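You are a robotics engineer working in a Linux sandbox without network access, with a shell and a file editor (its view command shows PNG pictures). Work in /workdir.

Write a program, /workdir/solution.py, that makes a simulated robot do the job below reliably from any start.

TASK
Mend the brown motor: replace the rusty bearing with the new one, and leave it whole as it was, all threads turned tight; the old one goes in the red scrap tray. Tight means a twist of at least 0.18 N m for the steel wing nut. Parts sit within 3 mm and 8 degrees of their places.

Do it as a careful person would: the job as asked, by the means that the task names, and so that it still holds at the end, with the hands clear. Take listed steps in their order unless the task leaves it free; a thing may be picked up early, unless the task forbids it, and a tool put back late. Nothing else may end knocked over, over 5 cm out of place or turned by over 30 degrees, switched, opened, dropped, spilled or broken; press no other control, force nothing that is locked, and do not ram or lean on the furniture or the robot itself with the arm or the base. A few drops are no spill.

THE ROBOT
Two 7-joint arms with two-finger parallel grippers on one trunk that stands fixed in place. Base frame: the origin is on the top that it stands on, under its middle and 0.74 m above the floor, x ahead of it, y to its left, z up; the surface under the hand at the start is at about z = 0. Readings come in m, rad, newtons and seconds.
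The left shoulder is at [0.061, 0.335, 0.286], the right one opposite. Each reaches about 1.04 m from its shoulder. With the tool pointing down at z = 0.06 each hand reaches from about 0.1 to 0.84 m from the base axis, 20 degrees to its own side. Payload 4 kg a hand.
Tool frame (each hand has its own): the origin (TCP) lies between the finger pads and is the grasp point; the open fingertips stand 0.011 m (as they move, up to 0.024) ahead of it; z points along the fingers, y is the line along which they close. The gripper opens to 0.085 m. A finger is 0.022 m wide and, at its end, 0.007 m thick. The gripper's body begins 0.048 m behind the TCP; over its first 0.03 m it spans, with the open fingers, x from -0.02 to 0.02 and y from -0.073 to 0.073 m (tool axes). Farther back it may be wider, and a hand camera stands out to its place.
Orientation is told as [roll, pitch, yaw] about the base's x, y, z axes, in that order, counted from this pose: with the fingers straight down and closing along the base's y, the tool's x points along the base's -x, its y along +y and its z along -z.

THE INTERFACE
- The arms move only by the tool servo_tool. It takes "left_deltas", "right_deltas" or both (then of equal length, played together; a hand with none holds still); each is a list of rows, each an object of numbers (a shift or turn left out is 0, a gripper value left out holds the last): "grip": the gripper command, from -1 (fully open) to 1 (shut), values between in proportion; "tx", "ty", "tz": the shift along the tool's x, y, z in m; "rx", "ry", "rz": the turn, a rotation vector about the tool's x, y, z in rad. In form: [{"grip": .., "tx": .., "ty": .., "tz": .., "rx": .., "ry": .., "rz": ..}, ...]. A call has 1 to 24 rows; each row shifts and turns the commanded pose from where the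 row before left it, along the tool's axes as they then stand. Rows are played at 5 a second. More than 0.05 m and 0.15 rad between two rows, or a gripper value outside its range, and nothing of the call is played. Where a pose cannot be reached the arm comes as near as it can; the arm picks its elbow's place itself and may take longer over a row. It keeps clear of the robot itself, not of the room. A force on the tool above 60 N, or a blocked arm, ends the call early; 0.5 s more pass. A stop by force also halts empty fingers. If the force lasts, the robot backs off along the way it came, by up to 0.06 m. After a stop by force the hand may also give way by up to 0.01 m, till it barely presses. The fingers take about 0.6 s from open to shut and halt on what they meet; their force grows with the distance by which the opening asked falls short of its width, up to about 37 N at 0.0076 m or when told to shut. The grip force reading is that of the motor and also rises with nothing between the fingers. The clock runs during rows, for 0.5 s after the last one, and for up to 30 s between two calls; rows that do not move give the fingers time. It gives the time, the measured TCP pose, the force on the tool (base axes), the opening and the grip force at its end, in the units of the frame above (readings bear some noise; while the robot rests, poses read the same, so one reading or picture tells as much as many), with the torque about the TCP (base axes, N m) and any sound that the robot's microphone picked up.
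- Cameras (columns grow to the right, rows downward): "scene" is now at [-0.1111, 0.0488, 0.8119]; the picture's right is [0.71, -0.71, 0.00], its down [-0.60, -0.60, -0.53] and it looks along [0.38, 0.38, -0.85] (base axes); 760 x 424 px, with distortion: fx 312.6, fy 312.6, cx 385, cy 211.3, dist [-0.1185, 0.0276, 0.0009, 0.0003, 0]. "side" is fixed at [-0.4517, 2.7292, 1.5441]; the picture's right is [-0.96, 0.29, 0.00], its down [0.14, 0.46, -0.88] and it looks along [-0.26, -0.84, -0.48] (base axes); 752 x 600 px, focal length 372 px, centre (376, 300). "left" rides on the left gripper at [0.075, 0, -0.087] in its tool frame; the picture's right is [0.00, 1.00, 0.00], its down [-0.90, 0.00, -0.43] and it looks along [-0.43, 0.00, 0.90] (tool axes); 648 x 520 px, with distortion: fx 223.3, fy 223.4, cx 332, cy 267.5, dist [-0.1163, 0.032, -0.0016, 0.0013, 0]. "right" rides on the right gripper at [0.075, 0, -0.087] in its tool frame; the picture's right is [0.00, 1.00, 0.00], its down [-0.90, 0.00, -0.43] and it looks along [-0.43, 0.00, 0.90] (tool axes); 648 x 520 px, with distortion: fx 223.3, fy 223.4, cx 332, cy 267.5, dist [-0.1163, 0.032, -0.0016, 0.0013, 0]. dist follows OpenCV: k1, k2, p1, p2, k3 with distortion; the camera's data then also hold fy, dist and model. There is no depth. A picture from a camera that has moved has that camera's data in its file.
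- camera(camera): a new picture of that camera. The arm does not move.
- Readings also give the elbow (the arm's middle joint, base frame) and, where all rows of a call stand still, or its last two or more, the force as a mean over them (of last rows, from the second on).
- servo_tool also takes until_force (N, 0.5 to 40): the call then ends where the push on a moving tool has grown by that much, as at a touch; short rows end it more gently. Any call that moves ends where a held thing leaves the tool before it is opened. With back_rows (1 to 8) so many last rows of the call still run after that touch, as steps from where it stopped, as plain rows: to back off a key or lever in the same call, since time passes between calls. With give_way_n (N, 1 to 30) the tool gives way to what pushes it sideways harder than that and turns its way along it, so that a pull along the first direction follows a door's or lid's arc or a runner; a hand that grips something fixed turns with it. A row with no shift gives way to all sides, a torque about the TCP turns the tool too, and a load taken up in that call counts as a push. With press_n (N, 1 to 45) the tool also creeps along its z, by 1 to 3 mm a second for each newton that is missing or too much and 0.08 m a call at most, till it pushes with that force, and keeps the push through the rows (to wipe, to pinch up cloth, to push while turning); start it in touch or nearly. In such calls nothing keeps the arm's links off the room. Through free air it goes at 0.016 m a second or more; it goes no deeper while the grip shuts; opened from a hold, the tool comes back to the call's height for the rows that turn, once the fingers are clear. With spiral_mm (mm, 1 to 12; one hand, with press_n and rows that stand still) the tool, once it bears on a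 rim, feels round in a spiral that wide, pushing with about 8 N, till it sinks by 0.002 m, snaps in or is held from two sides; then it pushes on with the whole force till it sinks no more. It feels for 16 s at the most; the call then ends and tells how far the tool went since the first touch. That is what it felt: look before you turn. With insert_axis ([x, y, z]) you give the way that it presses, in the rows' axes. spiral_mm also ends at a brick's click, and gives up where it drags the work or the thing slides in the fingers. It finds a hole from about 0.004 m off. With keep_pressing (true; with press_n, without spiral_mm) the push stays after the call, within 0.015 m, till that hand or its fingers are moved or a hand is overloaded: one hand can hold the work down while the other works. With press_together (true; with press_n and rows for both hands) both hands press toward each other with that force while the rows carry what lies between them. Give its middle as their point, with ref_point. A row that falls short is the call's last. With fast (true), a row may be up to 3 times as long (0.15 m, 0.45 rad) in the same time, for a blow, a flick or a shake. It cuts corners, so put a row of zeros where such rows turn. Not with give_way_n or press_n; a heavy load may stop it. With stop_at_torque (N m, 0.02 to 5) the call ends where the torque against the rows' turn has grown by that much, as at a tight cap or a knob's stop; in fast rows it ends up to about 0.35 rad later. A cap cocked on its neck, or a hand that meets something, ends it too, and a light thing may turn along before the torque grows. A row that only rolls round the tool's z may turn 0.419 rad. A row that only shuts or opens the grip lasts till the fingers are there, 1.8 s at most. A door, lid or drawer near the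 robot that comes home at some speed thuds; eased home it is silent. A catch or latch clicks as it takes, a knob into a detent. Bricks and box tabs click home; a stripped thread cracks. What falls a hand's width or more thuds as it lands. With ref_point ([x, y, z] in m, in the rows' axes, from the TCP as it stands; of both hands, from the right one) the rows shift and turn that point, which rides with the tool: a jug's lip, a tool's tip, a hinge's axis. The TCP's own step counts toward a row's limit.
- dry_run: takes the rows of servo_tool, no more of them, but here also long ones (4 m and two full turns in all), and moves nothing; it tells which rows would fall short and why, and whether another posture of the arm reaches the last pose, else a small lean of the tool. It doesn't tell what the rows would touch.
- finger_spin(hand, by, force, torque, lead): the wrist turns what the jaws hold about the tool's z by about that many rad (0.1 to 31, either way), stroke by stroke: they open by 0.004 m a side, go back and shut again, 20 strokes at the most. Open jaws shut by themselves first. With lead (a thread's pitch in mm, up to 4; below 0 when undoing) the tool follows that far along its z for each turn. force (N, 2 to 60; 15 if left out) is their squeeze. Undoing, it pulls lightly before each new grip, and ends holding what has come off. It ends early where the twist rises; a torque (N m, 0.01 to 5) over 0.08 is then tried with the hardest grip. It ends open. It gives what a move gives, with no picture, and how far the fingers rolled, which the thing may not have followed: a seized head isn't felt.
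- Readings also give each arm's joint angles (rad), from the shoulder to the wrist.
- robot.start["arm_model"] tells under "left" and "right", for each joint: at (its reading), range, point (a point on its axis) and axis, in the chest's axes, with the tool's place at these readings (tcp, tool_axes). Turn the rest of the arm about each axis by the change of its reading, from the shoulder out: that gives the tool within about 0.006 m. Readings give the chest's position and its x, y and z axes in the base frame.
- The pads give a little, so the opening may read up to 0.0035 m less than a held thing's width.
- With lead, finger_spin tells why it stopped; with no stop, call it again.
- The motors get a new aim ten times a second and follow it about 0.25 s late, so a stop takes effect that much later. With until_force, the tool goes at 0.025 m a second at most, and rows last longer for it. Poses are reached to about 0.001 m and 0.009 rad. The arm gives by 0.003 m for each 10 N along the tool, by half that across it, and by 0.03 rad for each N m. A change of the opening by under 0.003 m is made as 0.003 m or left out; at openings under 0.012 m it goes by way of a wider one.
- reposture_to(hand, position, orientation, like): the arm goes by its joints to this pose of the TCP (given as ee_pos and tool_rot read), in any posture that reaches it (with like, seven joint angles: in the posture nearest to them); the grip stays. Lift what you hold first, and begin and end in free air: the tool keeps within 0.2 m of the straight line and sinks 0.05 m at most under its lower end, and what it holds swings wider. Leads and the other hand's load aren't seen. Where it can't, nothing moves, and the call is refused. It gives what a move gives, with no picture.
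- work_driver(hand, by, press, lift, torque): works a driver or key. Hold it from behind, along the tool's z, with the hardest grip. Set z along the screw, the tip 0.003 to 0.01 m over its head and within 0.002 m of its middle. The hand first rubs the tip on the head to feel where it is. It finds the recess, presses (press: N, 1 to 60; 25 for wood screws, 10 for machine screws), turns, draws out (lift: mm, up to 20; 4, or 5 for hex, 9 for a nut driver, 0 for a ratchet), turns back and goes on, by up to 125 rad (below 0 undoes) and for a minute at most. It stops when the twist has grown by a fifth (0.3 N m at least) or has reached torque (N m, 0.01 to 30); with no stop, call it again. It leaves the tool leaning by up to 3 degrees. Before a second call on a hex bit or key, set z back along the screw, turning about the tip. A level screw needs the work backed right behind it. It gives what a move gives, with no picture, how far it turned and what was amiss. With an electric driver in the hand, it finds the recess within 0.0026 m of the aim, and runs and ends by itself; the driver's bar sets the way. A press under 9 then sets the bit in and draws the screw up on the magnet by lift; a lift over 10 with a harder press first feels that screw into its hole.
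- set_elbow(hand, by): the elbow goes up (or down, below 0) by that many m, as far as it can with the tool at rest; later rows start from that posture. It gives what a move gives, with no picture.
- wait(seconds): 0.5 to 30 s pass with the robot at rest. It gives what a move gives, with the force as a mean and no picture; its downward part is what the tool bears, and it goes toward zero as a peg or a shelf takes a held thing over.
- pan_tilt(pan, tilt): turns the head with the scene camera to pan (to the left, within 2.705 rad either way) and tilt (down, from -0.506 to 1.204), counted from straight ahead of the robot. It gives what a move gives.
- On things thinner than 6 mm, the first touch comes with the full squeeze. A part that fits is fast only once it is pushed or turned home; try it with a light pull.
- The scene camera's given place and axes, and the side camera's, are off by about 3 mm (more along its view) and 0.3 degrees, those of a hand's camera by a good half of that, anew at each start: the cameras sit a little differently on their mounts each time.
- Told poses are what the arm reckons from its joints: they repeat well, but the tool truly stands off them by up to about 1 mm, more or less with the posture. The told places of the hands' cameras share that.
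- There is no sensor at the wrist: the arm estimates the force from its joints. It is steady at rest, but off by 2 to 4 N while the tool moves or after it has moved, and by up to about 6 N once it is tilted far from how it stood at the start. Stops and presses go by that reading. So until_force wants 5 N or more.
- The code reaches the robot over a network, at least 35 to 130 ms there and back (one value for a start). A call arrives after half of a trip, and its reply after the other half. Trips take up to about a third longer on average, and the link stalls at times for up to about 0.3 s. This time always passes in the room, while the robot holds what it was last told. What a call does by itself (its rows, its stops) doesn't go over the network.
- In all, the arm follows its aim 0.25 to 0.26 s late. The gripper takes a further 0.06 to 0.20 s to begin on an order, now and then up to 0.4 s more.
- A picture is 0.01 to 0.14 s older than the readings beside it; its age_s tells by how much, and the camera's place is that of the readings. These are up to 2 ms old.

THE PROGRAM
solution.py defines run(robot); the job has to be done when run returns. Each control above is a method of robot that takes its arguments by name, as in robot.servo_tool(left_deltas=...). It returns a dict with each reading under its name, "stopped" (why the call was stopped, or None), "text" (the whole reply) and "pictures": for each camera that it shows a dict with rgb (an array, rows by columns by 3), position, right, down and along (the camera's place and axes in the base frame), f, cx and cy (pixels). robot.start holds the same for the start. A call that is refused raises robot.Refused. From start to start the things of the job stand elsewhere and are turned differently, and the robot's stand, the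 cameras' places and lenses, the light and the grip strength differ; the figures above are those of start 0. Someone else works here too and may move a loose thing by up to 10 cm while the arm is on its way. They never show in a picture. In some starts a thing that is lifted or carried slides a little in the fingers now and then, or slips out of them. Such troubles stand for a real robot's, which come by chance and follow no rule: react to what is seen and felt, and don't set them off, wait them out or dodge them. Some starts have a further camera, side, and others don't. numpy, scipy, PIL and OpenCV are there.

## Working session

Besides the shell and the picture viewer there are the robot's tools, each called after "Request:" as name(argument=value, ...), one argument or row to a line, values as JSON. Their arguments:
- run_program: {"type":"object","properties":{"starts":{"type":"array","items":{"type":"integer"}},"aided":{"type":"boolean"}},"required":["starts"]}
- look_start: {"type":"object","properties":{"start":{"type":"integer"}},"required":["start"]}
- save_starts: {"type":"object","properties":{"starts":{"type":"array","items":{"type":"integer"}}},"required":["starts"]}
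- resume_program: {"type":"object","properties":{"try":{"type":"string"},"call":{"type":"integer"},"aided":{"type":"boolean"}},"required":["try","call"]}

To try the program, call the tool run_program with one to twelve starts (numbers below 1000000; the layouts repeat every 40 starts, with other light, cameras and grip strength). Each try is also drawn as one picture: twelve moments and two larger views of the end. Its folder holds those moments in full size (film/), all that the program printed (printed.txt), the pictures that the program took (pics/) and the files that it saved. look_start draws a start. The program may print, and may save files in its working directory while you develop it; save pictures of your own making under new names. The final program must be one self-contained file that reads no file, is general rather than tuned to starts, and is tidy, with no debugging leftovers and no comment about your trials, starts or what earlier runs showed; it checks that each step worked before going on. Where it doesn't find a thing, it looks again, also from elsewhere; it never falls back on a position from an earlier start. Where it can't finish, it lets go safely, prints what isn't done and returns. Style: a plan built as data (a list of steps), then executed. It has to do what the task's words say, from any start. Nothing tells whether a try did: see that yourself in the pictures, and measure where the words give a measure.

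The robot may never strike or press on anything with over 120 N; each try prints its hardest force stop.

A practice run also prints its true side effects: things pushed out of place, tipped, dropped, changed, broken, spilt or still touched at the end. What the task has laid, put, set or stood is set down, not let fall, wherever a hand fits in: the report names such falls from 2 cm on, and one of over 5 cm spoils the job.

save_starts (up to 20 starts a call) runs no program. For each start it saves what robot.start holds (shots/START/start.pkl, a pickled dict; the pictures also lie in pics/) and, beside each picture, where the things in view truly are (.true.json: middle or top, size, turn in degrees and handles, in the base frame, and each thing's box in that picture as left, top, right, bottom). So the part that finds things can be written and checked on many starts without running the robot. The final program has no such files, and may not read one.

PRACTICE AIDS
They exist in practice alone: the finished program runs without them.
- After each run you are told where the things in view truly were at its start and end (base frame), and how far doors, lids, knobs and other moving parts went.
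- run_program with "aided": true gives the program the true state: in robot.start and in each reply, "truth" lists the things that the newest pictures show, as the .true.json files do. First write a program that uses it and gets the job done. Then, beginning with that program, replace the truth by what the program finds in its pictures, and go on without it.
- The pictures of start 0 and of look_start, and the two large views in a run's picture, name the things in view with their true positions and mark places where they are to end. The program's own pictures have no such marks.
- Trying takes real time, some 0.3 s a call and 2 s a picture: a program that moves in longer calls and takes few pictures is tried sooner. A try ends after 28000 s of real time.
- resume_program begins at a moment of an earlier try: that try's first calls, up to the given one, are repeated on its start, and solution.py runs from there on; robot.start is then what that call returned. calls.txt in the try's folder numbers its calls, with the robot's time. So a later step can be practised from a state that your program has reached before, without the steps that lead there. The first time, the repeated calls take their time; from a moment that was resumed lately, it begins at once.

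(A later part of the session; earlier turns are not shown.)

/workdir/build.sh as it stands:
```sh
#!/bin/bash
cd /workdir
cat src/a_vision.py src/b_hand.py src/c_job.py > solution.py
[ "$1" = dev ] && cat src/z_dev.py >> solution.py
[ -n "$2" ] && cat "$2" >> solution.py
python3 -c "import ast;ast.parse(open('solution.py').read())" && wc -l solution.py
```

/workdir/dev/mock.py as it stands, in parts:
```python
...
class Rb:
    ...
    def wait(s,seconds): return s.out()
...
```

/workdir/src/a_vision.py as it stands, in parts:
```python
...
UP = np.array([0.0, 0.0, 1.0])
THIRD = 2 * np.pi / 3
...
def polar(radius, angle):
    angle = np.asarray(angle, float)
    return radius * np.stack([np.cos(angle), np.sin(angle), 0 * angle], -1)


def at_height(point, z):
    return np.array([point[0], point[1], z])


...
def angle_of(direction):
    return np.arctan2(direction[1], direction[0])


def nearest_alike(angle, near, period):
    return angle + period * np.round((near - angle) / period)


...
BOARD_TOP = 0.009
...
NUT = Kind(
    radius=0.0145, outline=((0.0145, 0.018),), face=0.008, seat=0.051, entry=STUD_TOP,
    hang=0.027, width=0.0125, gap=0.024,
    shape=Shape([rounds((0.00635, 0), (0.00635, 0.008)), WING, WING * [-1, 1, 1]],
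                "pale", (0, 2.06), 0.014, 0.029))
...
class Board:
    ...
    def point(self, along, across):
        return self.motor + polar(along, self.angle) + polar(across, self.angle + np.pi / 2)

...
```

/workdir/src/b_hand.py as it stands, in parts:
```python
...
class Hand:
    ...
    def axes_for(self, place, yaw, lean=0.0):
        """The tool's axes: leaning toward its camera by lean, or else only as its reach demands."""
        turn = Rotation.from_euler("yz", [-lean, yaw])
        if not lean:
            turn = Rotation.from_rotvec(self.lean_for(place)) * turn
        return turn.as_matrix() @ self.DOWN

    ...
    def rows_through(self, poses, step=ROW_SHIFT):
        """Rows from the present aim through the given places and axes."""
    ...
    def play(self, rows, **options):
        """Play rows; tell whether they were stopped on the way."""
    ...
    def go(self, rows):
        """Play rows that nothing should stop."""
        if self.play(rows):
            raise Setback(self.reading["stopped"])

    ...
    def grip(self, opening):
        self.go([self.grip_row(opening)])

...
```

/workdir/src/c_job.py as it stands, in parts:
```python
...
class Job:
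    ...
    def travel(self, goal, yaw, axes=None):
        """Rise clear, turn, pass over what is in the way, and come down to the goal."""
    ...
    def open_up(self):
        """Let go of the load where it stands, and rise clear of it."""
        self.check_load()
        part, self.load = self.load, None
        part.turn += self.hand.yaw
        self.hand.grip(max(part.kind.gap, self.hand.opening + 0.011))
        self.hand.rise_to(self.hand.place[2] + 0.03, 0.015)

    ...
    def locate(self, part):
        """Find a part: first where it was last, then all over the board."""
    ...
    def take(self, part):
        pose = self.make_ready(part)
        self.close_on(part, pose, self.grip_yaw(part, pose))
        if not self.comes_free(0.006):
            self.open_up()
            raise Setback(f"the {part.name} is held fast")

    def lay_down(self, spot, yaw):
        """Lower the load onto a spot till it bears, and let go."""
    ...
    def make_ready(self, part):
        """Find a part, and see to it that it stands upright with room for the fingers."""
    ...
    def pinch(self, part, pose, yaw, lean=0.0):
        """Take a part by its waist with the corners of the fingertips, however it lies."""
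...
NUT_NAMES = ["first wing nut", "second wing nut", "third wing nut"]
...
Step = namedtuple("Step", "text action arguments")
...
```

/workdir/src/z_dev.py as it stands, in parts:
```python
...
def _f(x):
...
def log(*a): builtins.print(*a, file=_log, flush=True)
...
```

```bash
cd /workdir && cat > dev/exp_drop.py <<'EOF'


# ---- experiment: drop parts on purpose, then make them ready
_rng = np.random.default_rng(int.from_bytes(os.urandom(4), 'little'))
def _drop(job, name, height, lean):
    part, hand = job.parts[name], job.hand
    job.take(part)
    yaw = job.home + _rng.uniform(-1.2, 1.2)
    spot = job.board.point(0.17 + _rng.uniform(-0.01, 0.02), -0.02 + _rng.uniform(-0.03, 0.03))
    place = at_height(spot, BOARD_TOP + height + job.hang)
    job.travel(place, yaw)
    if lean:
        a = np.pi * _rng.integers(2) + (0 if part.kind is NUT else np.pi / 2) + _rng.uniform(-0.4, 0.4)
        way_ = hand.aim_axes @ [np.cos(a), np.sin(a), 0]
        up = place + 0.02 * UP
        hand.go(hand.rows_through([(up, Rotation.from_rotvec(lean * way_).as_matrix() @ hand.aim_axes)]) + [{}])
    job.open_up()
    hand.wait(1.0)
    hand.go(hand.rows_through([(hand.aim + 0.03 * UP, hand.axes_for(hand.aim, yaw))]))
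    log('DROPPED', name, height, lean)
def _ready(job, name):
    p = job.make_ready(job.parts[name]); log('READY', name, _f(p))
def _park(job, name):
    job.take(job.parts[name]); job.lay_down(job.board.point(-0.17, -0.1 if 'nut' in name else -0.03), job.home)
def _under(job, name):
    part, hand = job.parts[name], job.hand
    pose = job.make_ready(part)
    outward = polar(1, job.stud_angle + THIRD * (_rng.integers(3) + _rng.uniform(0.15, 0.85)))
    yaw = nearest_alike(angle_of(outward), job.home, np.pi)
    lean = -0.35 * polar(1, yaw) @ outward
    job.take(part); job.lay_down(at_height(job.motor, BOARD_TOP) + 0.135 * outward, job.home + _rng.uniform(-1.5, 1.5) * (part.kind is not NUT) if part.kind is not NUT else yaw + _rng.uniform(-0.5, 0.5))
    pose = job.locate(part)
    job.pinch(part, pose, yaw, lean)
    hand.play(hand.rows_through([(hand.aim + 0.002 * UP, hand.aim_axes), (hand.aim + 0.002 * UP - _rng.uniform(0.03, 0.045) * outward, hand.aim_axes)], 0.004), until_force=6)
    job.load = None
    hand.grip(part.kind.shape.width + 0.014)
    hand.go(hand.rows_through([(hand.aim + 0.03 * outward, hand.aim_axes), (hand.aim + 0.04 * outward + 0.07 * UP, hand.aim_axes)], 0.01))
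    part.foot = at_height(job.motor, BOARD_TOP) + 0.16 * outward
    log('UNDER', name)
N = NUT_NAMES[0]
PLAN = [Step("find the motor", Job.survey, ()), Step("nut off", Job.unscrew, (N,))]
for _i, (_h, _l) in enumerate([(0.065, 0), (0.03, 0.9), (0.03, 0.9)]):
    PLAN += [Step(f"drop nut {_i}", _drop, (N, _h, _l)), Step(f"ready nut {_i}", _ready, (N,))]
PLAN += [Step("nut under", _under, (N,)), Step("ready nut u", _ready, (N,)), Step("park nut", _park, (N,))]
PLAN += [Step("drop canopy", _drop, ("canopy", 0.04, 0.9)), Step("ready canopy", _ready, ("canopy",))]
TRIES = 2
EOF
./build.sh dev dev/exp_drop.py && python3 dev/mock.py 2>&1 | tail -5
```

```text
1549 solution.py
nut off: the fingers missed the first wing nut
nut off: the fingers missed the first wing nut
Not done: nut off; drop nut 0; ready nut 0; drop nut 1; ready nut 1; drop nut 2; ready nut 2; nut under; ready
```

Request:
run_program(
  starts=[0,1,5,6,11,15],
  aided=true,
)

```text
start 0: the program ran to its end; ended at 524 s after 323 calls; force stops 0; side effects: none; picture: runs/017_start0/film.png
truly, at the start (base frame, m): new bearing middle [0.321, 0.605, 0.015], turned 77.0 degrees; motor top cover middle [0.484, 0.555, 0.072], turned -135.0 degrees; cream canopy middle [0.484, 0.555, 0.108], turned -135.0 degrees; steel wing nut middle [0.546, 0.494, 0.06], turned -135.0 degrees; steel wing nut middle [0.507, 0.639, 0.06], turned -135.0 degrees; steel wing nut middle [0.401, 0.533, 0.06], turned -135.0 degrees; red scrap tray top [0.226, 0.417, 0.013], turned -135.0 degrees; blue work t-shirt middle [0.258, 0.078, 0.044], its own corners (two of the hem, then the upper outer ends) [[0.186, 0.139, 0.003], [0.278, 0.084, 0.002], [0.113, 0.047, 0.012], [0.252, 0.168, 0.001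]], the middle of its top edge [0.313, -0.021, 0.004], 12% lying open; ceiling fan motor middle [0.484, 0.555, 0.071], turned -135.0 degrees; ceiling fan job board middle [0.495, 0.544, 0.016], turned -135.0 degrees; red scrap tray middle [0.226, 0.417, 0.02], turned -135.0 degrees; ceiling fan leaflet middle [0.687, 0.331, 0.133], turned -136.0 degrees; bright starting coil middle [0.152, -0.11, 0.034], turned -45.0 degrees; dark running coil middle [0.103, -0.06, 0.034], turned -45.0 degrees
truly, at the end (base frame, m): new bearing middle [0.321, 0.605, 0.015], turned 77.0 degrees; motor top cover middle [0.484, 0.555, 0.072], turned -134.0 degrees; cream canopy middle [0.685, 0.657, 0.021], turned 131.0 degrees; steel wing nut middle [0.546, 0.494, 0.06], turned -134.0 degrees; steel wing nut middle [0.435, 0.365, 0.018], turned -13.0 degrees; steel wing nut middle [0.401, 0.531, 0.06], turned -134.0 degrees; red scrap tray top [0.226, 0.417, 0.013], turned -135.0 degrees; ceiling fan motor middle [0.484, 0.555, 0.071], turned -134.0 degrees; blue work t-shirt middle [0.258, 0.078, 0.044], its own corners (two of the hem, then the upper outer ends) [[0.186, 0.139, 0.003], [0.278, 0.084, 0.002], [0.113, 0.047, 0.012], [0.252, 0.168, 0.001]], the middle of its top edge [0.313, -0.021, 0.004], 12% lying open; ceiling fan job board middle [0.495, 0.544, 0.016], turned -135.0 degrees; ceiling fan leaflet middle [0.687, 0.331, 0.133], turned -136.0 degrees; bright starting coil middle [0.152, -0.11, 0.034], turned -45.0 degrees; dark running coil middle [0.103, -0.06, 0.034], turned -45.0 degrees; yellow duster middle [1.045, 0.73, 0.024], its own corners [[1.059, 0.671, 0.001], [1.152, 0.719, 0.007], [1.097, 0.792, 0.031], [0.891, 0.68, 0.009]], 21% lying open
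The motor is mended.

start 1: the program ran to its end; ended at 550 s after 337 calls; force stops 0; side effects: none; picture: runs/017_start1/film.png
truly, at the start (base frame, m): new bearing middle [0.424, 0.399, 0.015], turned -91.0 degrees; motor top cover middle [0.484, 0.555, 0.072], turned -135.0 degrees; cream canopy middle [0.484, 0.555, 0.108], turned -135.0 degrees; steel wing nut middle [0.546, 0.494, 0.06], turned -135.0 degrees; steel wing nut middle [0.507, 0.639, 0.06], turned -135.0 degrees; steel wing nut middle [0.401, 0.533, 0.06], turned -135.0 degrees; red scrap tray top [0.279, 0.416, 0.013], turned 13.0 degrees; ceiling fan motor middle [0.484, 0.555, 0.071], turned -135.0 degrees; red scrap tray middle [0.279, 0.416, 0.02], turned 13.0 degrees; ceiling fan job board middle [0.495, 0.544, 0.016], turned -135.0 degrees; blue work t-shirt middle [0.258, 0.078, 0.044], its own corners (two of the hem, then the upper outer ends) [[0.186, 0.139, 0.003], [0.278, 0.084, 0.002], [0.113, 0.047, 0.012], [0.252, 0.168, 0.001]], the middle of its top edge [0.313, -0.021, 0.004], 12% lying open; ceiling fan leaflet middle [0.73, 0.314, 0.133], turned -146.0 degrees; bright starting coil middle [0.152, -0.11, 0.034], turned -45.0 degrees
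truly, at the end (base frame, m): new bearing middle [0.425, 0.404, 0.015], turned -93.0 degrees; motor top cover middle [0.485, 0.555, 0.072], turned -136.0 degrees; cream canopy middle [0.625, 0.682, 0.021], turned -130.0 degrees; steel wing nut middle [0.546, 0.493, 0.06], turned -136.0 degrees; steel wing nut middle [0.43, 0.365, 0.018], turned 3.0 degrees; steel wing nut middle [0.401, 0.534, 0.06], turned -136.0 degrees; red scrap tray top [0.279, 0.416, 0.013], turned 13.0 degrees; ceiling fan motor middle [0.485, 0.555, 0.071], turned -136.0 degrees; ceiling fan job board middle [0.495, 0.544, 0.016], turned -135.0 degrees; blue work t-shirt middle [0.258, 0.078, 0.044], its own corners (two of the hem, then the upper outer ends) [[0.186, 0.139, 0.003], [0.278, 0.084, 0.002], [0.113, 0.047, 0.012], [0.252, 0.168, 0.001]], the middle of its top edge [0.313, -0.021, 0.004], 12% lying open; ceiling fan leaflet middle [0.73, 0.314, 0.133], turned -146.0 degrees; bright starting coil middle [0.152, -0.11, 0.034], turned -45.0 degrees
ready nut 2: the fingers missed the first wing nut
The motor is mended.

start 5: the program ran to its end; ended at 471 s after 293 calls; force stops 0; side effects: none; picture: runs/017_start5/film.png
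truly, at the start (base frame, m): new bearing middle [0.324, 0.588, 0.015], turned 131.0 degrees; motor top cover middle [0.484, 0.555, 0.072], turned -135.0 degrees; cream canopy middle [0.484, 0.555, 0.108], turned -135.0 degrees; steel wing nut middle [0.546, 0.494, 0.06], turned -135.0 degrees; steel wing nut middle [0.507, 0.639, 0.06], turned -135.0 degrees; steel wing nut middle [0.401, 0.533, 0.06], turned -135.0 degrees; red scrap tray top [0.318, 0.408, 0.013], turned 65.0 degrees; blue work t-shirt middle [0.258, 0.078, 0.044], its own corners (two of the hem, then the upper outer ends) [[0.186, 0.139, 0.003], [0.278, 0.084, 0.002], [0.113, 0.047, 0.012], [0.252, 0.168, 0.001]], the middle of its top edge [0.313, -0.021, 0.004], 12% lying open; ceiling fan motor middle [0.484, 0.555, 0.071], turned -135.0 degrees; red scrap tray middle [0.318, 0.408, 0.02], turned 65.0 degrees; ceiling fan job board middle [0.495, 0.544, 0.016], turned -135.0 degrees; bright starting coil middle [0.152, -0.11, 0.034], turned -45.0 degrees; ceiling fan leaflet middle [0.729, 0.337, 0.133], turned -138.0 degrees; dark running coil middle [0.103, -0.06, 0.034], turned -45.0 degrees
truly, at the end (base frame, m): new bearing middle [0.323, 0.589, 0.015], turned 132.0 degrees; motor top cover middle [0.484, 0.555, 0.072], turned -135.0 degrees; cream canopy middle [0.676, 0.611, 0.021], turned 138.0 degrees; steel wing nut middle [0.546, 0.494, 0.06], turned -135.0 degrees; steel wing nut middle [0.434, 0.364, 0.018], turned -173.0 degrees; steel wing nut middle [0.401, 0.532, 0.06], turned -135.0 degrees; red scrap tray top [0.318, 0.408, 0.013], turned 65.0 degrees; ceiling fan motor middle [0.484, 0.555, 0.071], turned -135.0 degrees; ceiling fan job board middle [0.495,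 0.544, 0.016], turned -135.0 degrees; ceiling fan leaflet middle [0.729, 0.337, 0.133], turned -138.0 degrees; blue work t-shirt middle [0.258, 0.078, 0.044], its own corners (two of the hem, then the upper outer ends) [[0.186, 0.139, 0.003], [0.278, 0.084, 0.002], [0.113, 0.047, 0.012], [0.252, 0.168, 0.001]], the middle of its top edge [0.313, -0.021, 0.004], 12% lying open; bright starting coil middle [0.152, -0.11, 0.034], turned -45.0 degrees; dark running coil middle [0.103, -0.06, 0.034], turned -45.0 degrees
The motor is mended.

start 6: the program ran to its end; ended at 448 s after 275 calls; force stops 0; side effects: none; picture: runs/017_start6/film.png
truly, at the start (base frame, m): new bearing middle [0.248, 0.53, 0.015], turned -78.0 degrees; motor top cover middle [0.484, 0.555, 0.072], turned -135.0 degrees; cream canopy middle [0.484, 0.555, 0.108], turned -135.0 degrees; steel wing nut middle [0.546, 0.494, 0.06], turned -135.0 degrees; steel wing nut middle [0.507, 0.639, 0.06], turned -135.0 degrees; steel wing nut middle [0.401, 0.533, 0.06], turned -135.0 degrees; red scrap tray top [0.226, 0.417, 0.013], turned -135.0 degrees; blue work t-shirt middle [0.258, 0.078, 0.044], its own corners (two of the hem, then the upper outer ends) [[0.186, 0.139, 0.003], [0.278, 0.084, 0.002], [0.113, 0.047, 0.012], [0.252, 0.168, 0.001]], the middle of its top edge [0.313, -0.021, 0.004], 12% lying open; ceiling fan motor middle [0.484, 0.555, 0.071], turned -135.0 degrees; ceiling fan job board middle [0.495, 0.544, 0.016], turned -135.0 degrees; bright starting coil middle [0.152, -0.11, 0.034], turned -45.0 degrees; red scrap tray middle [0.226, 0.417, 0.02], turned -135.0 degrees; dark running coil middle [0.103, -0.06, 0.034], turned -45.0 degrees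; dark running coil middle [0.117, -0.145, 0.034], turned -45.0 degrees
truly, at the end (base frame, m): new bearing middle [0.248, 0.53, 0.015], turned -78.0 degrees; motor top cover middle [0.484, 0.555, 0.072], turned -135.0 degrees; cream canopy middle [0.651, 0.689, 0.021], turned 133.0 degrees; steel wing nut middle [0.546, 0.494, 0.06], turned -135.0 degrees; steel wing nut middle [0.435, 0.364, 0.018], turned 179.0 degrees; steel wing nut middle [0.401, 0.533, 0.06], turned -135.0 degrees; red scrap tray top [0.226, 0.417, 0.013], turned -135.0 degrees; ceiling fan motor middle [0.484, 0.555, 0.071], turned -135.0 degrees; ceiling fan job board middle [0.495, 0.544, 0.016], turned -135.0 degrees; blue work t-shirt middle [0.258, 0.078, 0.044], its own corners (two of the hem, then the upper outer ends) [[0.186, 0.139, 0.003], [0.278, 0.084, 0.002], [0.113, 0.047, 0.012], [0.252, 0.168, 0.001]], the middle of its top edge [0.313, -0.021, 0.004], 12% lying open; ceiling fan leaflet middle [0.728, 0.371, 0.133], turned -135.0 degrees; bright starting coil middle [0.152, -0.11, 0.034], turned -45.0 degrees; dark running coil middle [0.103, -0.06, 0.034], turned -45.0 degrees; dark running coil middle [0.117, -0.145, 0.034], turned -45.0 degrees
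The motor is mended.

start 11: the program ran to its end; ended at 452 s after 255 calls; force stops 0; side effects: none; picture: runs/017_start11/film.png
truly, at the start (base frame, m): new bearing middle [0.366, 0.522, 0.015], turned -122.0 degrees; motor top cover middle [0.52, 0.59, 0.072], turned -135.0 degrees; cream canopy middle [0.52, 0.59, 0.108], turned -135.0 degrees; steel wing nut middle [0.581, 0.529, 0.06], turned -135.0 degrees; steel wing nut middle [0.542, 0.674, 0.06], turned -135.0 degrees; steel wing nut middle [0.436, 0.568, 0.06], turned -135.0 degrees; red scrap tray top [0.262, 0.452, 0.013], turned -135.0 degrees; blue work t-shirt middle [0.293, 0.114, 0.044], its own corners (two of the hem, then the upper outer ends) [[0.222, 0.174, 0.003], [0.313, 0.119, 0.002], [0.148, 0.083, 0.012], [0.287, 0.204, 0.001]], the middle of its top edge [0.348, 0.014, 0.004], 12% lying open; ceiling fan motor middle [0.52, 0.59, 0.071], turned -135.0 degrees; bright starting coil middle [0.187, -0.074, 0.034], turned -45.0 degrees; red scrap tray middle [0.262, 0.452, 0.02], turned -135.0 degrees; dark running coil middle [0.138, -0.025, 0.034], turned -45.0 degrees; ceiling fan job board middle [0.53, 0.58, 0.016], turned -135.0 degrees; dark running coil middle [0.152, -0.11, 0.034], turned -45.0 degrees; bright starting coil middle [0.103, -0.06, 0.034], turned -45.0 degrees; bright starting coil middle [0.117, -0.145, 0.034], turned -45.0 degrees
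truly, at the end (base frame, m): new bearing middle [0.366, 0.522, 0.015], turned -122.0 degrees; motor top cover middle [0.519, 0.59, 0.072], turned -134.0 degrees; cream canopy middle [0.519, 0.59, 0.108], turned -134.0 degrees; steel wing nut middle [0.581, 0.53, 0.06], turned -134.0 degrees; steel wing nut middle [0.427, 0.393, 0.015], turned -42.0 degrees; steel wing nut middle [0.436, 0.567, 0.06], turned -134.0 degrees; red scrap tray top [0.262, 0.452, 0.013], turned -135.0 degrees; blue work t-shirt middle [0.293, 0.114, 0.044], its own corners (two of the hem, then the upper outer ends) [[0.222, 0.174, 0.003], [0.313, 0.119, 0.002], [0.148, 0.083, 0.012], [0.287, 0.204, 0.001]], the middle of its top edge [0.348, 0.014, 0.004], 12% lying open; red scrap tray middle [0.262, 0.452, 0.02], turned -135.0 degrees; ceiling fan motor middle [0.519, 0.59, 0.071], turned -134.0 degrees; ceiling fan job board middle [0.53, 0.58, 0.016], turned -135.0 degrees; bright starting coil middle [0.187, -0.074, 0.034], turned -45.0 degrees; dark running coil middle [0.138, -0.025, 0.034], turned -45.0 degrees; dark running coil middle [0.152, -0.11, 0.034], turned -45.0 degrees; ceiling fan leaflet middle [0.775, 0.349, 0.133], turned -133.0 degrees; bright starting coil middle [0.103, -0.06, 0.034], turned -45.0 degrees
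ready nut 1: the first wing nut cannot be got upright and in the open
ready nut 1: the fingers missed the first wing nut
Not done: ready nut 1; drop nut 2; ready nut 2; nut under; ready nut u; park nut; drop canopy; ready canopy.

start 15: the program ran to its end; ended at 597 s after 375 calls; force stops 0; side effects: none; picture: runs/017_start15/film.png
truly, at the start (base frame, m): new bearing middle [0.554, 0.414, 0.015], turned 85.0 degrees; motor top cover middle [0.449, 0.52, 0.072], turned -135.0 degrees; cream canopy middle [0.449, 0.52, 0.108], turned -135.0 degrees; steel wing nut middle [0.51, 0.458, 0.06], turned -135.0 degrees; steel wing nut middle [0.472, 0.603, 0.06], turned -135.0 degrees; steel wing nut middle [0.366, 0.497, 0.06], turned -135.0 degrees; red scrap tray top [0.29, 0.366, 0.013], turned -133.0 degrees; blue work t-shirt middle [0.222, 0.043, 0.044], its own corners (two of the hem, then the upper outer ends) [[0.151, 0.104, 0.003], [0.243, 0.049, 0.002], [0.077, 0.012, 0.012], [0.216, 0.133, 0.001]], the middle of its top edge [0.277, -0.056, 0.004], 12% lying open; ceiling fan motor middle [0.449, 0.52, 0.071], turned -135.0 degrees; ceiling fan job board middle [0.46, 0.509, 0.016], turned -135.0 degrees; bright starting coil middle [0.117, -0.145, 0.034], turned -45.0 degrees; red scrap tray middle [0.29, 0.366, 0.02], turned -133.0 degrees; dark running coil middle [0.081, -0.18, 0.034], turned -45.0 degrees; ceiling fan leaflet middle [0.681, 0.281, 0.133], turned -140.0 degrees
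truly, at the end (base frame, m): new bearing middle [0.554, 0.414, 0.015], turned 85.0 degrees; motor top cover middle [0.448, 0.52, 0.072], turned -134.0 degrees; cream canopy middle [0.606, 0.587, 0.021], turned 168.0 degrees; steel wing nut middle [0.51, 0.459, 0.06], turned -134.0 degrees; steel wing nut middle [0.399, 0.329, 0.018], turned 171.0 degrees; steel wing nut middle [0.365, 0.496, 0.06], turned -134.0 degrees; red scrap tray top [0.29, 0.366, 0.013], turned -133.0 degrees; blue work t-shirt middle [0.222, 0.043, 0.044], its own corners (two of the hem, then the upper outer ends) [[0.151, 0.104, 0.003], [0.243, 0.049, 0.002], [0.077, 0.012, 0.012], [0.216, 0.133, 0.001]], the middle of its top edge [0.277, -0.056, 0.004], 12% lying open; ceiling fan motor middle [0.448, 0.52, 0.071], turned -134.0 degrees; ceiling fan job board middle [0.46, 0.509, 0.016], turned -135.0 degrees; ceiling fan leaflet middle [0.681, 0.281, 0.133], turned -140.0 degrees; bright starting coil middle [0.117, -0.145, 0.034], turned -45.0 degrees; dark running coil middle [0.081, -0.18, 0.034], turned -45.0 degrees; red scrap tray middle [0.29, 0.366, 0.02], turned -133.0 degrees
nut under: the arm does not get to its place
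The motor is mended.
```

```bash
cd /workdir && cat > brief.sh <<'EOF'
#!/bin/bash
# brief.sh run : steps, recovery ops and truth changes
grep -E '^STEP|^!!|^DROP|^READY|^UNDER|>pinch|>stand_up|>draw_out|hemmed.*True|CHAOS|T:' runs/$1/log.txt | sed -E 's/^  #([0-9]+) .* T:/   #\1 T:/; s/ rel\[[^]]*\]//g; s/\.0([] ])/\1/g; s/ at call//; s/ cpu.*//; s/first wing nut/nut/' | cut -c1-${2:-130}
EOF
chmod +x brief.sh; for s in 0 5; do echo "== $s"; ./brief.sh 017_start$s | tail -n +3; done
```

```text
== 0
   #62 T:ceimot[484 555 71]t0y-134
STEP drop nut 0 80
   #95 T:stenut[617 676 18]t0y-171
DROPPED nut 0.065 0
STEP ready nut 0 98
READY nut P([616.1 675.7 9] t0.0@0 s0.73 h99)
STEP drop nut 1 101
   #113 T:stenut[615 679 74]t52y-103
   #114 T:stenut[650 657 15]t118y141
DROPPED nut 0.03 0.9
STEP ready nut 1 117
 >stand_up nut P([644.4 651.9 18.8] t62.0@49 s0.74 h49)
 >pinch nut P([644.4 651.9 18.8] t62.0@49 s0.74 h49) -2.2812
   #131 T:stenut[650 665 48]t117y39
 >stand_up nut P([595.2 674.3 18.8] t62.0@-49 s0.71 h311)
 >pinch nut P([595.2 674.3 18.8] t62.0@-49 s0.71 h311) -4.0020 0.6100
   #150 T:stenut[620 646 56]t30y42
   #152 T:stenut[617 649 18]t0y51
READY nut P([616.1 649.7 9] t0.0@0 s0.73 h141)
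STEP drop nut 2 161
   #174 T:stenut[631 666 75]t52y6
   #175 T:stenut[641 645 15]t118y17
DROPPED nut 0.03 0.9
STEP ready nut 2 178
 >stand_up nut P([636.8 651.2 18.8] t62.0@-71 s0.72 h289)
 >pinch nut P([636.8 651.2 18.8] t62.0@-71 s0.72 h289) -4.3756
 >stand_up nut P([597.2 675.4 18.8] t62.0@-60 s0.71 h300)
 >pinch nut P([597.2 675.4 18.8] t62.0@-60 s0.71 h300) -4.1888 0.6100
   #211 T:stenut[617 643 56]t31y30
   #213 T:stenut[614 647 18]t0y39
READY nut P([613.6 647.4 9] t0.0@0 s0.73 h129)
STEP nut under 222
 >pinch nut P([424.3 676.9 9] t0.0@0 s0.69 h37) -4.2645 -0.3500
   #254 T:stenut[437 653 18]t0y-50
UNDER nut
STEP ready nut u 255
 >draw_out nut P([435.9 651.4 9] t0.0@0 s0.71 h42)
 >pinch nut P([435.9 651.4 9] t0.0@0 s0.71 h42) -4.2516 -0.3500
   #271 T:stenut[426 664 60]t23y21
   #272 T:stenut[609 716 42]t20y28
   #274 T:stenut[605 716 18]t0y27
READY nut P([604.4 715.8 9] t0.0@0 s0.72 h117)
STEP park nut 281
STEP drop canopy 295
   #311 T:crecan[660 652 89]t52y-157
   #312 T:crecan[685 657 21]t0y131
DROPPED canopy 0.04 0.9
STEP ready canopy 315
READY canopy P([684.1 657.9 9] t0.0@0 s0.94 h0)
!! The motor is mended.
== 5
STEP drop nut 0 80
   #93 T:stenut[614 675 18]t0y123
DROPPED nut 0.065 0
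STEP ready nut 0 96
READY nut P([614.4 675.8 9] t0.0@0 s0.68 h33)
STEP drop nut 1 100
   #113 T:stenut[629 685 75]t52y175
   #114 T:stenut[620 704 19]t5y93
   #115 T:stenut[620 703 18]t0y93
DROPPED nut 0.03 0.9
STEP ready nut 1 117
READY nut P([619.8 703.2 9] t0.0@0 s0.71 h3)
STEP drop nut 2 123
   #136 T:stenut[630 697 74]t52y-21
   #137 T:stenut[639 746 15]t90y-18
DROPPED nut 0.03 0.9
STEP ready nut 2 140
 >stand_up nut P([636.3 739.3 18.8] t62.0@72 s0.72 h72)
 >pinch nut P([636.3 739.3 18.8] t62.0@72 s0.72 h72) -1.8826
   #155 T:stenut[636 756 48]t89y-142
 >stand_up nut P([609.1 667.8 18.8] t62.0@-49 s0.75 h311)
 >pinch nut P([609.1 667.8 18.8] t62.0@-49 s0.75 h311) -4.0020 0.6100
   #172 T:stenut[612 666 23]t83y-156
   #174 T:stenut[629 645 51]t5y150
   #176 T:stenut[630 643 18]t0y150
READY nut P([629.4 643.2 9] t0.0@0 s0.69 h60)
STEP nut under 185
 >pinch nut P([352 576.7 9] t0.0@72 s0.56 h72) -3.3014 -0.3500
   #226 T:stenut[383 571 18]t0y160
UNDER nut
STEP ready nut u 227
 >draw_out nut P([384.3 571.3 9] t0.0@69 s0.72 h69)
 >pinch nut P([384.3 571.3 9] t0.0@69 s0.72 h69) -3.3016 -0.3500
   #241 T:stenut[448 380 41]t20y175
   #242 T:stenut[448 380 19]t18y167
   #243 T:stenut[445 379 18]t0y168
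READY nut P([444.6 379.4 9] t0.0@78 s0.66 h78)
STEP park nut 250
STEP drop canopy 263
   #278 T:crecan[635 629 89]t51y-167
   #279 T:crecan[676 611 21]t0y138
DROPPED canopy 0.04 0.9
STEP ready canopy 282
READY canopy P([676.4 611.4 9] t0.0@0 s0.92 h0)
!! The motor is mended.
```

```bash
cd /workdir && ./brief.sh 017_start11 | tail -n +8; 
```

```text
STEP ready nut 0 95
READY nut P([653.8 702.6 9] t0.0@72 s0.71 h72)
STEP drop nut 1 99
   #112 T:stenut[640 699 51]t7y155
   #113 T:stenut[620 671 15]t118y135
DROPPED nut 0.03 0.9
STEP ready nut 1 116
 >stand_up nut P([625 675.8 18.8] t62.0@-138 s0.62 h222)
 >pinch nut P([625 675.8 18.8] t62.0@-138 s0.62 h222) -5.5478
   #131 T:stenut[616 661 84]t117y3
 >stand_up nut P([402 326.4 18.8] t62.0@93 s0.72 h93)
 >pinch nut P([402 326.4 18.8] t62.0@93 s0.72 h93) -1.5208
 >stand_up nut P([400.4 327.4 18.8] t62.0@91 s0.71 h91)
 >pinch nut P([400.4 327.4 18.8] t62.0@91 s0.71 h91) -1.5458 0.6100
   #166 T:stenut[399 360 53]t50y1
   #168 T:stenut[396 368 15]t90y7
 >stand_up nut P([396.8 359.6 18.8] t62.0@99 s0.70 h99)
 >pinch nut P([396.8 359.6 18.8] t62.0@99 s0.70 h99) -1.4208
   #179 T:stenut[396 368 23]t85y-18
   #183 T:stenut[386 302 15]t118y-25
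 >stand_up nut P([389 307.9 18.8] t62.0@-114 s0.72 h246)
 >pinch nut P([389 307.9 18.8] t62.0@-114 s0.72 h246) -5.1360
   #199 T:stenut[384 290 47]t117y178
 >stand_up nut P([400.6 326.3 18.8] t62.0@89 s0.72 h89)
 >pinch nut P([400.6 326.3 18.8] t62.0@89 s0.72 h89) -1.5958 0.6100
   #215 T:stenut[402 359 52]t50y178
   #216 T:stenut[401 359 19]t52y178
   #217 T:stenut[403 370 15]t118y173
 >stand_up nut P([401.9 362 18.8] t62.0@81 s0.73 h81)
 >pinch nut P([401.9 362 18.8] t62.0@81 s0.73 h81) -1.7208 0.6100
   #230 T:stenut[408 399 57]t33y171
   #232 T:stenut[398 369 15]t90y161
!! ready nut 1: the nut cannot be got upright and in the open
 >stand_up nut P([401.4 375.3 18.8] t62.0@-111 s0.71 h249)
 >pinch nut P([401.4 375.3 18.8] t62.0@-111 s0.71 h249) -5.0742
   #249 T:stenut[402 377 24]t66y-110
   #250 T:stenut[427 393 15]t90y-42
!! ready nut 1: the fingers missed the nut
!! Not done: ready nut 1; drop nut 2; ready nut 2; nut under; ready nut u; park nut; drop canopy; ready canopy.
```

```bash
cd /workdir && grep -E '^  #(15[9]|16[0-8]|22[3-9]|23[0-2]|24[2-9]|250) ' runs/017_start11/log.txt | cut -c1-170; echo; grep -E '^  #(14[3-9]|15[0-2]) ' runs/017_start0/log.txt | cut -c1-170;
```

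```text
  #159 PIC v19
  #160 286s 1r  [325.0 327.9 174.9] r-2,2,-2.972 F2,0,3 M-0.08 o43.5  
  #161 288s 5r  [325.5 327.9 175.2] r3,0,-1.552 F3,1,2 M0.03 o43.5  
  #162 290s 10r  [398.8 380.1 83.0] r0,-611,-1.546 F2,1,2 M-0.07 o43.5  
  #163 294s 14r until_=8 [399.8 345.6 34.2] r-2,-611,-1.546 F1,-0,1 M0.24 o43.5  
  #164 295s 1r  [399.9 345.7 34.6] r0,-611,-1.546 F1,-1,3 M0.31 o28.7  
  #165 296s 3r  [399.5 345.3 69.6] r0,-609,-1.548 F-0,0,1 M0.17 o28.7  
  #166 302s 12r  [400.0 346.0 69.7] r5,562,-1.540 F-0,2,1 M-0.05 o28.7  ['left hand out of reach, approached as far as the arm can: row 9 (row 9: the arm would meet'] T:s
  #167 305s 18r until_=6 [400.4 346.1 36.3] r4,564,-1.540 F0,1,2 M0.14 o28.7 TOUCH 
  #168 306s 1r  [399.6 345.5 36.3] r4,564,-1.540 F-0,0,1 M0.15 o39.7   T:stenut[396.0 368.0 15.0]t90y7 rel[-3.6 22.5 -21.3]
  #223 PIC v24
  #224 399s 1r  [326.9 354.2 175.1] r0,0,-2.978 F2,1,1 M0.09 o43.5  
  #225 401s 5r  [327.1 354.4 175.4] r3,0,-1.716 F1,0,0 M-0.01 o43.5  
  #226 404s 13r  [410.0 414.2 83.2] r8,-611,-1.728 F2,1,1 M0.05 o43.5  
  #227 407s 14r until_=8 [404.8 380.7 34.1] r7,-609,-1.728 F2,0,3 M0.04 o43.5  
  #228 408s 1r  [404.8 380.9 34.4] r2,-616,-1.724 F2,1,3 M-0.02 o28.7  
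  #229 410s 3r  [404.4 380.9 69.2] r3,-611,-1.723 F4,-0,1 M-0.33 o28.7  
  #230 414s 12r  [404.7 380.5 69.9] r6,857,-1.718 F-1,4,1 M0.13 o28.7  ['left hand out of reach, approached as far as the arm can: row 11 (row 11: the arm would me'] T:st
  #231 418s 18r until_=6 [404.6 380.8 68.6] r4,853,-1.718 F-0,3,1 M0.04 o28.7  
  #232 419s 1r  [404.6 380.8 68.5] r4,853,-1.718 F-0,3,1 M0.04 o39.7   T:stenut[398.0 369.0 15.0]t90y161 rel[-6.6 -11.8 -53.5]
  #242 432s 5r  [325.9 357.6 175.3] r0,-3,-2.979 F2,3,1 M0.03 o51.6  
  #244 PIC v26
  #245 435s 1r  [325.8 357.6 175.3] r0,-3,-2.979 F2,3,1 M0.02 o43.5  
  #246 438s 7r  [325.7 356.8 174.9] r0,2,1.210 F2,1,2 M0.11 o43.5  
  #247 439s 6r  [397.0 364.1 91.9] r0,0,1.211 F1,1,0 M-0.06 o43.5  
  #248 443s 14r until_=8 [397.2 363.6 32.1] r0,2,1.211 F-0,0,2 M0.24 o43.5  
  #249 444s 1r  [397.1 363.8 33.0] r0,0,1.213 F1,2,4 M0.17 o2.9   T:stenut[402.0 377.0 24.0]t66y-110 rel[4.9 13.2 -9.0]
  #250 445s 1r  [397.2 363.9 31.8] r0,0,1.213 F1,2,3 M0.12 o42.9   T:stenut[427.0 393.0 15.0]t90y-42 rel[29.8 29.1 -16.8]

  #143 PIC v18
  #144 249s 1r  [525.0 659.7 174.3] r0,0,-2.998 F1,1,-1 M-0.06 o43.5  
  #145 251s 4r  [525.0 659.7 174.6] r-2,-1,2.276 F-1,0,-1 M-0.14 o43.5  
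  #146 254s 11r  [629.7 634.4 83.3] r4,-604,2.281 F-3,-2,-2 M-0.42 o43.5  
  #147 257s 13r until_=8 [607.0 660.6 33.6] r-5,-606,2.286 F-2,-2,-1 M-0.48 o43.5  
  #148 258s 1r  [607.8 660.6 34.8] r-3,-606,2.285 F-3,-2,3 M-0.45 o28.8  
  #149 259s 3r  [607.3 660.5 68.9] r-2,-606,2.285 F-2,-0,-2 M-0.20 o28.8  
  #150 262s 12r  [607.5 660.5 68.5] r-6,913,2.281 F-0,0,2 M-0.03 o28.8   T:stenut[620.0 646.0 56.0]t30y42 rel[12.5 -14.5 -12.5]
  #151 266s 18r until_=6 [607.1 660.3 32.1] r-4,911,2.281 F-2,-0,4 M0.10 o28.8 TOUCH 
  #152 267s 1r  [607.1 660.3 31.9] r-4,911,2.281 F-2,-0,3 M0.12 o40.5   T:stenut[617.0 649.0 18.0]t0y51 rel[9.9 -11.3 -13.9]
```

```bash
cd /workdir && for s in 1 6 15; do echo "== $s"; ./brief.sh 017_start$s 100| tail -n +5 | grep -v 'stand_up\|^STEP\|^DROP' | sed -E 's/ s0\.[0-9]+ h[-0-9]+//'; done
```

```text
== 1
   #93 T:stenut[641 646 18]t0y-160
READY nut P([641.5 645.3 9] t0.0@0)
   #112 T:stenut[637 647 59]t25y-123
   #113 T:stenut[605 662 15]t90y-149
 >pinch nut P([609.1 654.6 18.8] t62.0@120) -1.0472
   #130 T:stenut[601 669 48]t90y36
 >pinch nut P([596.9 672.4 18.8] t62.0@-49) -4.0020 0.6100
   #147 T:stenut[600 671 23]t82y22
   #149 T:stenut[618 648 50]t5y-29
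   #151 T:stenut[618 647 18]t0y-30
READY nut P([618.5 645.8 9] t0.0@0)
   #173 T:stenut[613 641 59]t23y-7
   #174 T:stenut[612 598 15]t118y-6
 >pinch nut P([612.4 603.4 18.8] t62.0@-96) -4.8124
   #194 T:stenut[608 596 53]t117y36
 >pinch nut P([599.9 675.2 18.8] t62.0@-54) -4.0888 0.6100
   #212 T:stenut[608 681 17]t77y66
   #213 T:stenut[610 681 15]t90y67
!! ready nut 2: the fingers missed the nut
 >pinch nut P([603.1 681.6 18.8] t62.0@-18) -3.4534
   #228 T:stenut[610 682 23]t81y48
   #230 T:stenut[611 684 50]t82y12
   #233 T:stenut[590 691 18]t0y-38
READY nut P([590.3 690 9] t0.0@0)
 >pinch nut P([368.4 621.4 9] t0.0@0) -3.6778 -0.3500
   #272 T:stenut[389 609 18]t0y-33
UNDER nut
 >draw_out nut P([389.5 607.4 9] t0.0@0)
 >pinch nut P([389.5 607.4 9] t0.0@0) -3.6543 -0.3500
   #288 T:stenut[373 613 87]t11y-2
   #289 T:stenut[628 627 41]t20y0
   #291 T:stenut[624 628 18]t0y0
READY nut P([624.3 626.3 9] t0.0@0)
   #306 T:stenut[624 626 18]t0y0
   #311 T:newbea[425 404 15]t0y-93 stenut[430 365 18]t0y3
   #326 T:crecan[617 677 89]t53y-125
   #327 T:crecan[625 682 21]t0y-131
READY canopy P([625.7 680.6 9] t0.0@0)
!! The motor is mended.
== 6
READY nut P([625.5 654.5 9] t0.0@0)
   #117 T:stenut[611 669 76]t51y35
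   #118 T:stenut[606 673 18]t0y29
READY nut P([604.9 673.3 9] t0.0@0)
   #139 T:stenut[632 635 54]t16y-35
   #140 T:stenut[608 602 15]t90y-10
 >pinch nut P([610.3 609.2 18.8] t62.0@-104) -4.9492
   #160 T:stenut[607 599 78]t89y-12
   #164 T:stenut[609 673 18]t1y90
READY nut P([608.7 673.1 9] t0.0@0)
 >pinch nut P([570.1 659 9] t0.0@0) -2.2701 0.3500
   #209 T:stenut[549 634 18]t0y-150
UNDER nut
 >draw_out nut P([548 632.5 9] t0.0@0)
 >pinch nut P([548 632.5 9] t0.0@0) -2.2611 0.3500
   #225 T:stenut[565 649 58]t17y165
   #226 T:stenut[603 685 41]t19y161
   #228 T:stenut[606 684 18]t0y161
READY nut P([605 684.3 9] t0.0@72)
   #264 T:crecan[645 667 88]t52y-122
   #265 T:crecan[674 705 32]t61y129
   #266 T:crecan[651 689 21]t0y133
READY canopy P([650 689.4 9] t0.0@0)
!! The motor is mended.
== 15
   #93 T:stenut[597 628 18]t0y126
READY nut P([596 629.1 9] t0.0@0)
   #113 T:stenut[597 658 76]t52y119
   #114 T:stenut[608 636 15]t90y-126
 >pinch nut P([600.5 641.8 18.8] t62.0@-39) -3.8152
   #129 T:stenut[608 637 23]t80y-109
   #131 T:stenut[596 634 40]t79y-129
   #133 T:stenut[572 655 15]t118y-123
 >pinch nut P([576.3 651.8 18.8] t62.0@146) -0.5986
   #148 T:stenut[564 663 47]t117y33
 >pinch nut P([550.3 671.9 18.8] t62.0@-56) -4.1138 0.6100
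   #165 T:stenut[554 665 15]t117y33
   #167 T:stenut[572 640 58]t30y34
   #169 T:stenut[569 643 18]t0y36
READY nut P([568.4 645.1 9] t0.0@0)
   #190 T:stenut[576 650 74]t52y34
   #191 T:stenut[560 671 15]t90y65
 >pinch nut P([565.1 668.3 18.8] t62.0@146) -0.5986
   #208 T:stenut[553 678 48]t89y-145
 >pinch nut P([550.7 671.4 18.8] t62.0@-54) -4.0888 0.6100
   #227 T:stenut[573 640 58]t3y-126
   #229 T:stenut[573 640 18]t0y-121
READY nut P([572.2 642 9] t0.0@150)
 >pinch nut P([334.5 445.6 9] t0.0@147) -2.5569 -0.3500
!! nut under: the arm does not get to its place
 >pinch nut P([375.9 408 9] t0.0@144) -2.1449 -0.3500
   #306 T:stenut[389 428 18]t0y-127
UNDER nut
 >draw_out nut P([389.1 429.8 9] t0.0@144)
 >pinch nut P([389.1 429.8 9] t0.0@144) -2.1491 -0.3500
   #324 T:stenut[377 419 59]t22y173
   #325 T:stenut[415 372 41]t20y168
   #327 T:stenut[413 374 18]t0y168
READY nut P([412.8 374.5 9] t0.0@78)
   #362 T:crecan[602 602 61]t0y173
   #363 T:crecan[609 588 91]t52y-175
   #364 T:crecan[606 587 21]t0y168
READY canopy P([604.9 588.5 9] t0.0@0)
!! The motor is mended.
```

```bash
cd /workdir && grep -rl 'dry_run' runs/*/calls.txt | head; grep -rh -A3 -i 'dry' runs/00*/printed.txt runs/00*/log.txt 2>/dev/null | cut -c1-400 | head -20; grep -h 'out of reach' runs/*/log.txt | cut -c1-200 | awk '{print $1,$2,$3,$4,$5,$6,$7,$8,$9}' | head -20; grep -B6 'does not get to its place' runs/017_start15/log.txt | cut -c1-220
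```

```text
runs/010_start10/calls.txt
runs/010_start11/calls.txt
runs/010_start12/calls.txt
runs/010_start13/calls.txt
runs/010_start14/calls.txt
runs/010_start2/calls.txt
runs/010_start4/calls.txt
runs/010_start5/calls.txt
runs/010_start6/calls.txt
runs/010_start7/calls.txt
#366 719s 9r [794.0 710.1 173.8] r-127,352,-3.021 F0,-1,-1 M0.01
#426 794s 7r [783.7 707.9 173.8] r-117,319,-3.020 F1,-0,-0 M0.09
#487 866s 9r [795.3 707.0 174.8] r-126,353,-3.023 F1,-0,-0 M-0.20
#551 945s 3r [812.0 711.6 258.8] r-173,477,-3.040 F1,-1,1 M0.03
#460 866s 8r [810.8 695.6 175.0] r-225,335,2.974 F0,-1,3 M-0.08
#323 524s 5r [677.5 656.7 251.2] r-14,53,-3.000 F1,0,0 M-0.17
#112 210s 8r [644.0 642.8 74.4] r-431,15,-2.131 F0,-1,1 M-0.05
#173 300s 8r [616.6 647.1 75.1] r401,-54,3.012 F-1,-0,0 M0.02
#112 208s 8r [641.0 701.4 68.7] r124,-47,2.695 F3,1,-1 M-0.01
#166 302s 12r [400.0 346.0 69.7] r5,562,-1.540 F-0,2,1 M-0.05
#215 385s 12r [401.1 344.8 69.1] r-4,576,-1.596 F0,1,-0 M0.07
#230 414s 12r [404.7 380.5 69.9] r6,857,-1.718 F-1,4,1 M0.13
#233 420s 2r [404.8 380.4 84.1] r3,855,-1.717 F2,2,1 M0.09
#236 422s 5r [404.7 380.4 83.9] r3,855,-1.717 F2,2,1 M0.09
#237 423s 1r [404.7 380.4 83.9] r3,855,-1.717 F2,2,1 M0.10
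#262 437s 9r [314.5 432.0 93.3] r4,197,-2.555 F-0,-0,-1 M-0.04
#263 438s 3r [314.7 432.8 93.1] r-2,204,-2.555 F0,-1,-1 M0.01
#264 439s 3r [314.9 432.7 93.2] r5,210,-2.553 F-0,0,-2 M0.05
#265 440s 3r [315.3 432.6 93.4] r5,211,-2.553 F1,-2,-1 M0.09
#266 440s 2r [315.1 432.5 93.3] r5,210,-2.553 F1,-2,-1 M0.11
  #267 443s 14r until_=8 [320.1 435.5 85.9] r-2,227,-2.562 F-1,-0,-1 M0.08 o42.8  ['left hand out of reach, approached as far as the arm can: row 3 (row 3: joint 4 at its end']
 >settle [331.9 443.9 36.6] .
  #268 444s 3r  [321.8 436.0 83.1] r-2,227,-2.562 F-0,-2,-1 M0.23 o42.8  ['left hand out of reach, approached as far as the arm can: row 1 (row 1: joint 4 at its end']
  #269 444s 3r  [323.5 436.8 80.9] r-5,234,-2.555 F-0,-2,-0 M0.07 o42.8  ['left hand out of reach, approached as far as the arm can: row 1 (row 1: joint 4 at its end']
  #270 445s 3r  [324.8 437.3 78.9] r-5,234,-2.555 F-0,-0,-0 M0.16 o42.8  ['left hand out of reach, approached as far as the arm can: row 1 (row 1: joint 4 at its end']
  #271 446s 2r  [327.1 438.6 76.9] r-5,234,-2.553 F-1,-1,-1 M0.14 o42.8  ['left hand out of reach, approached as far as the arm can: row 1 (row 1: joint 4 at its end']
!! nut under: the arm does not get to its place
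```

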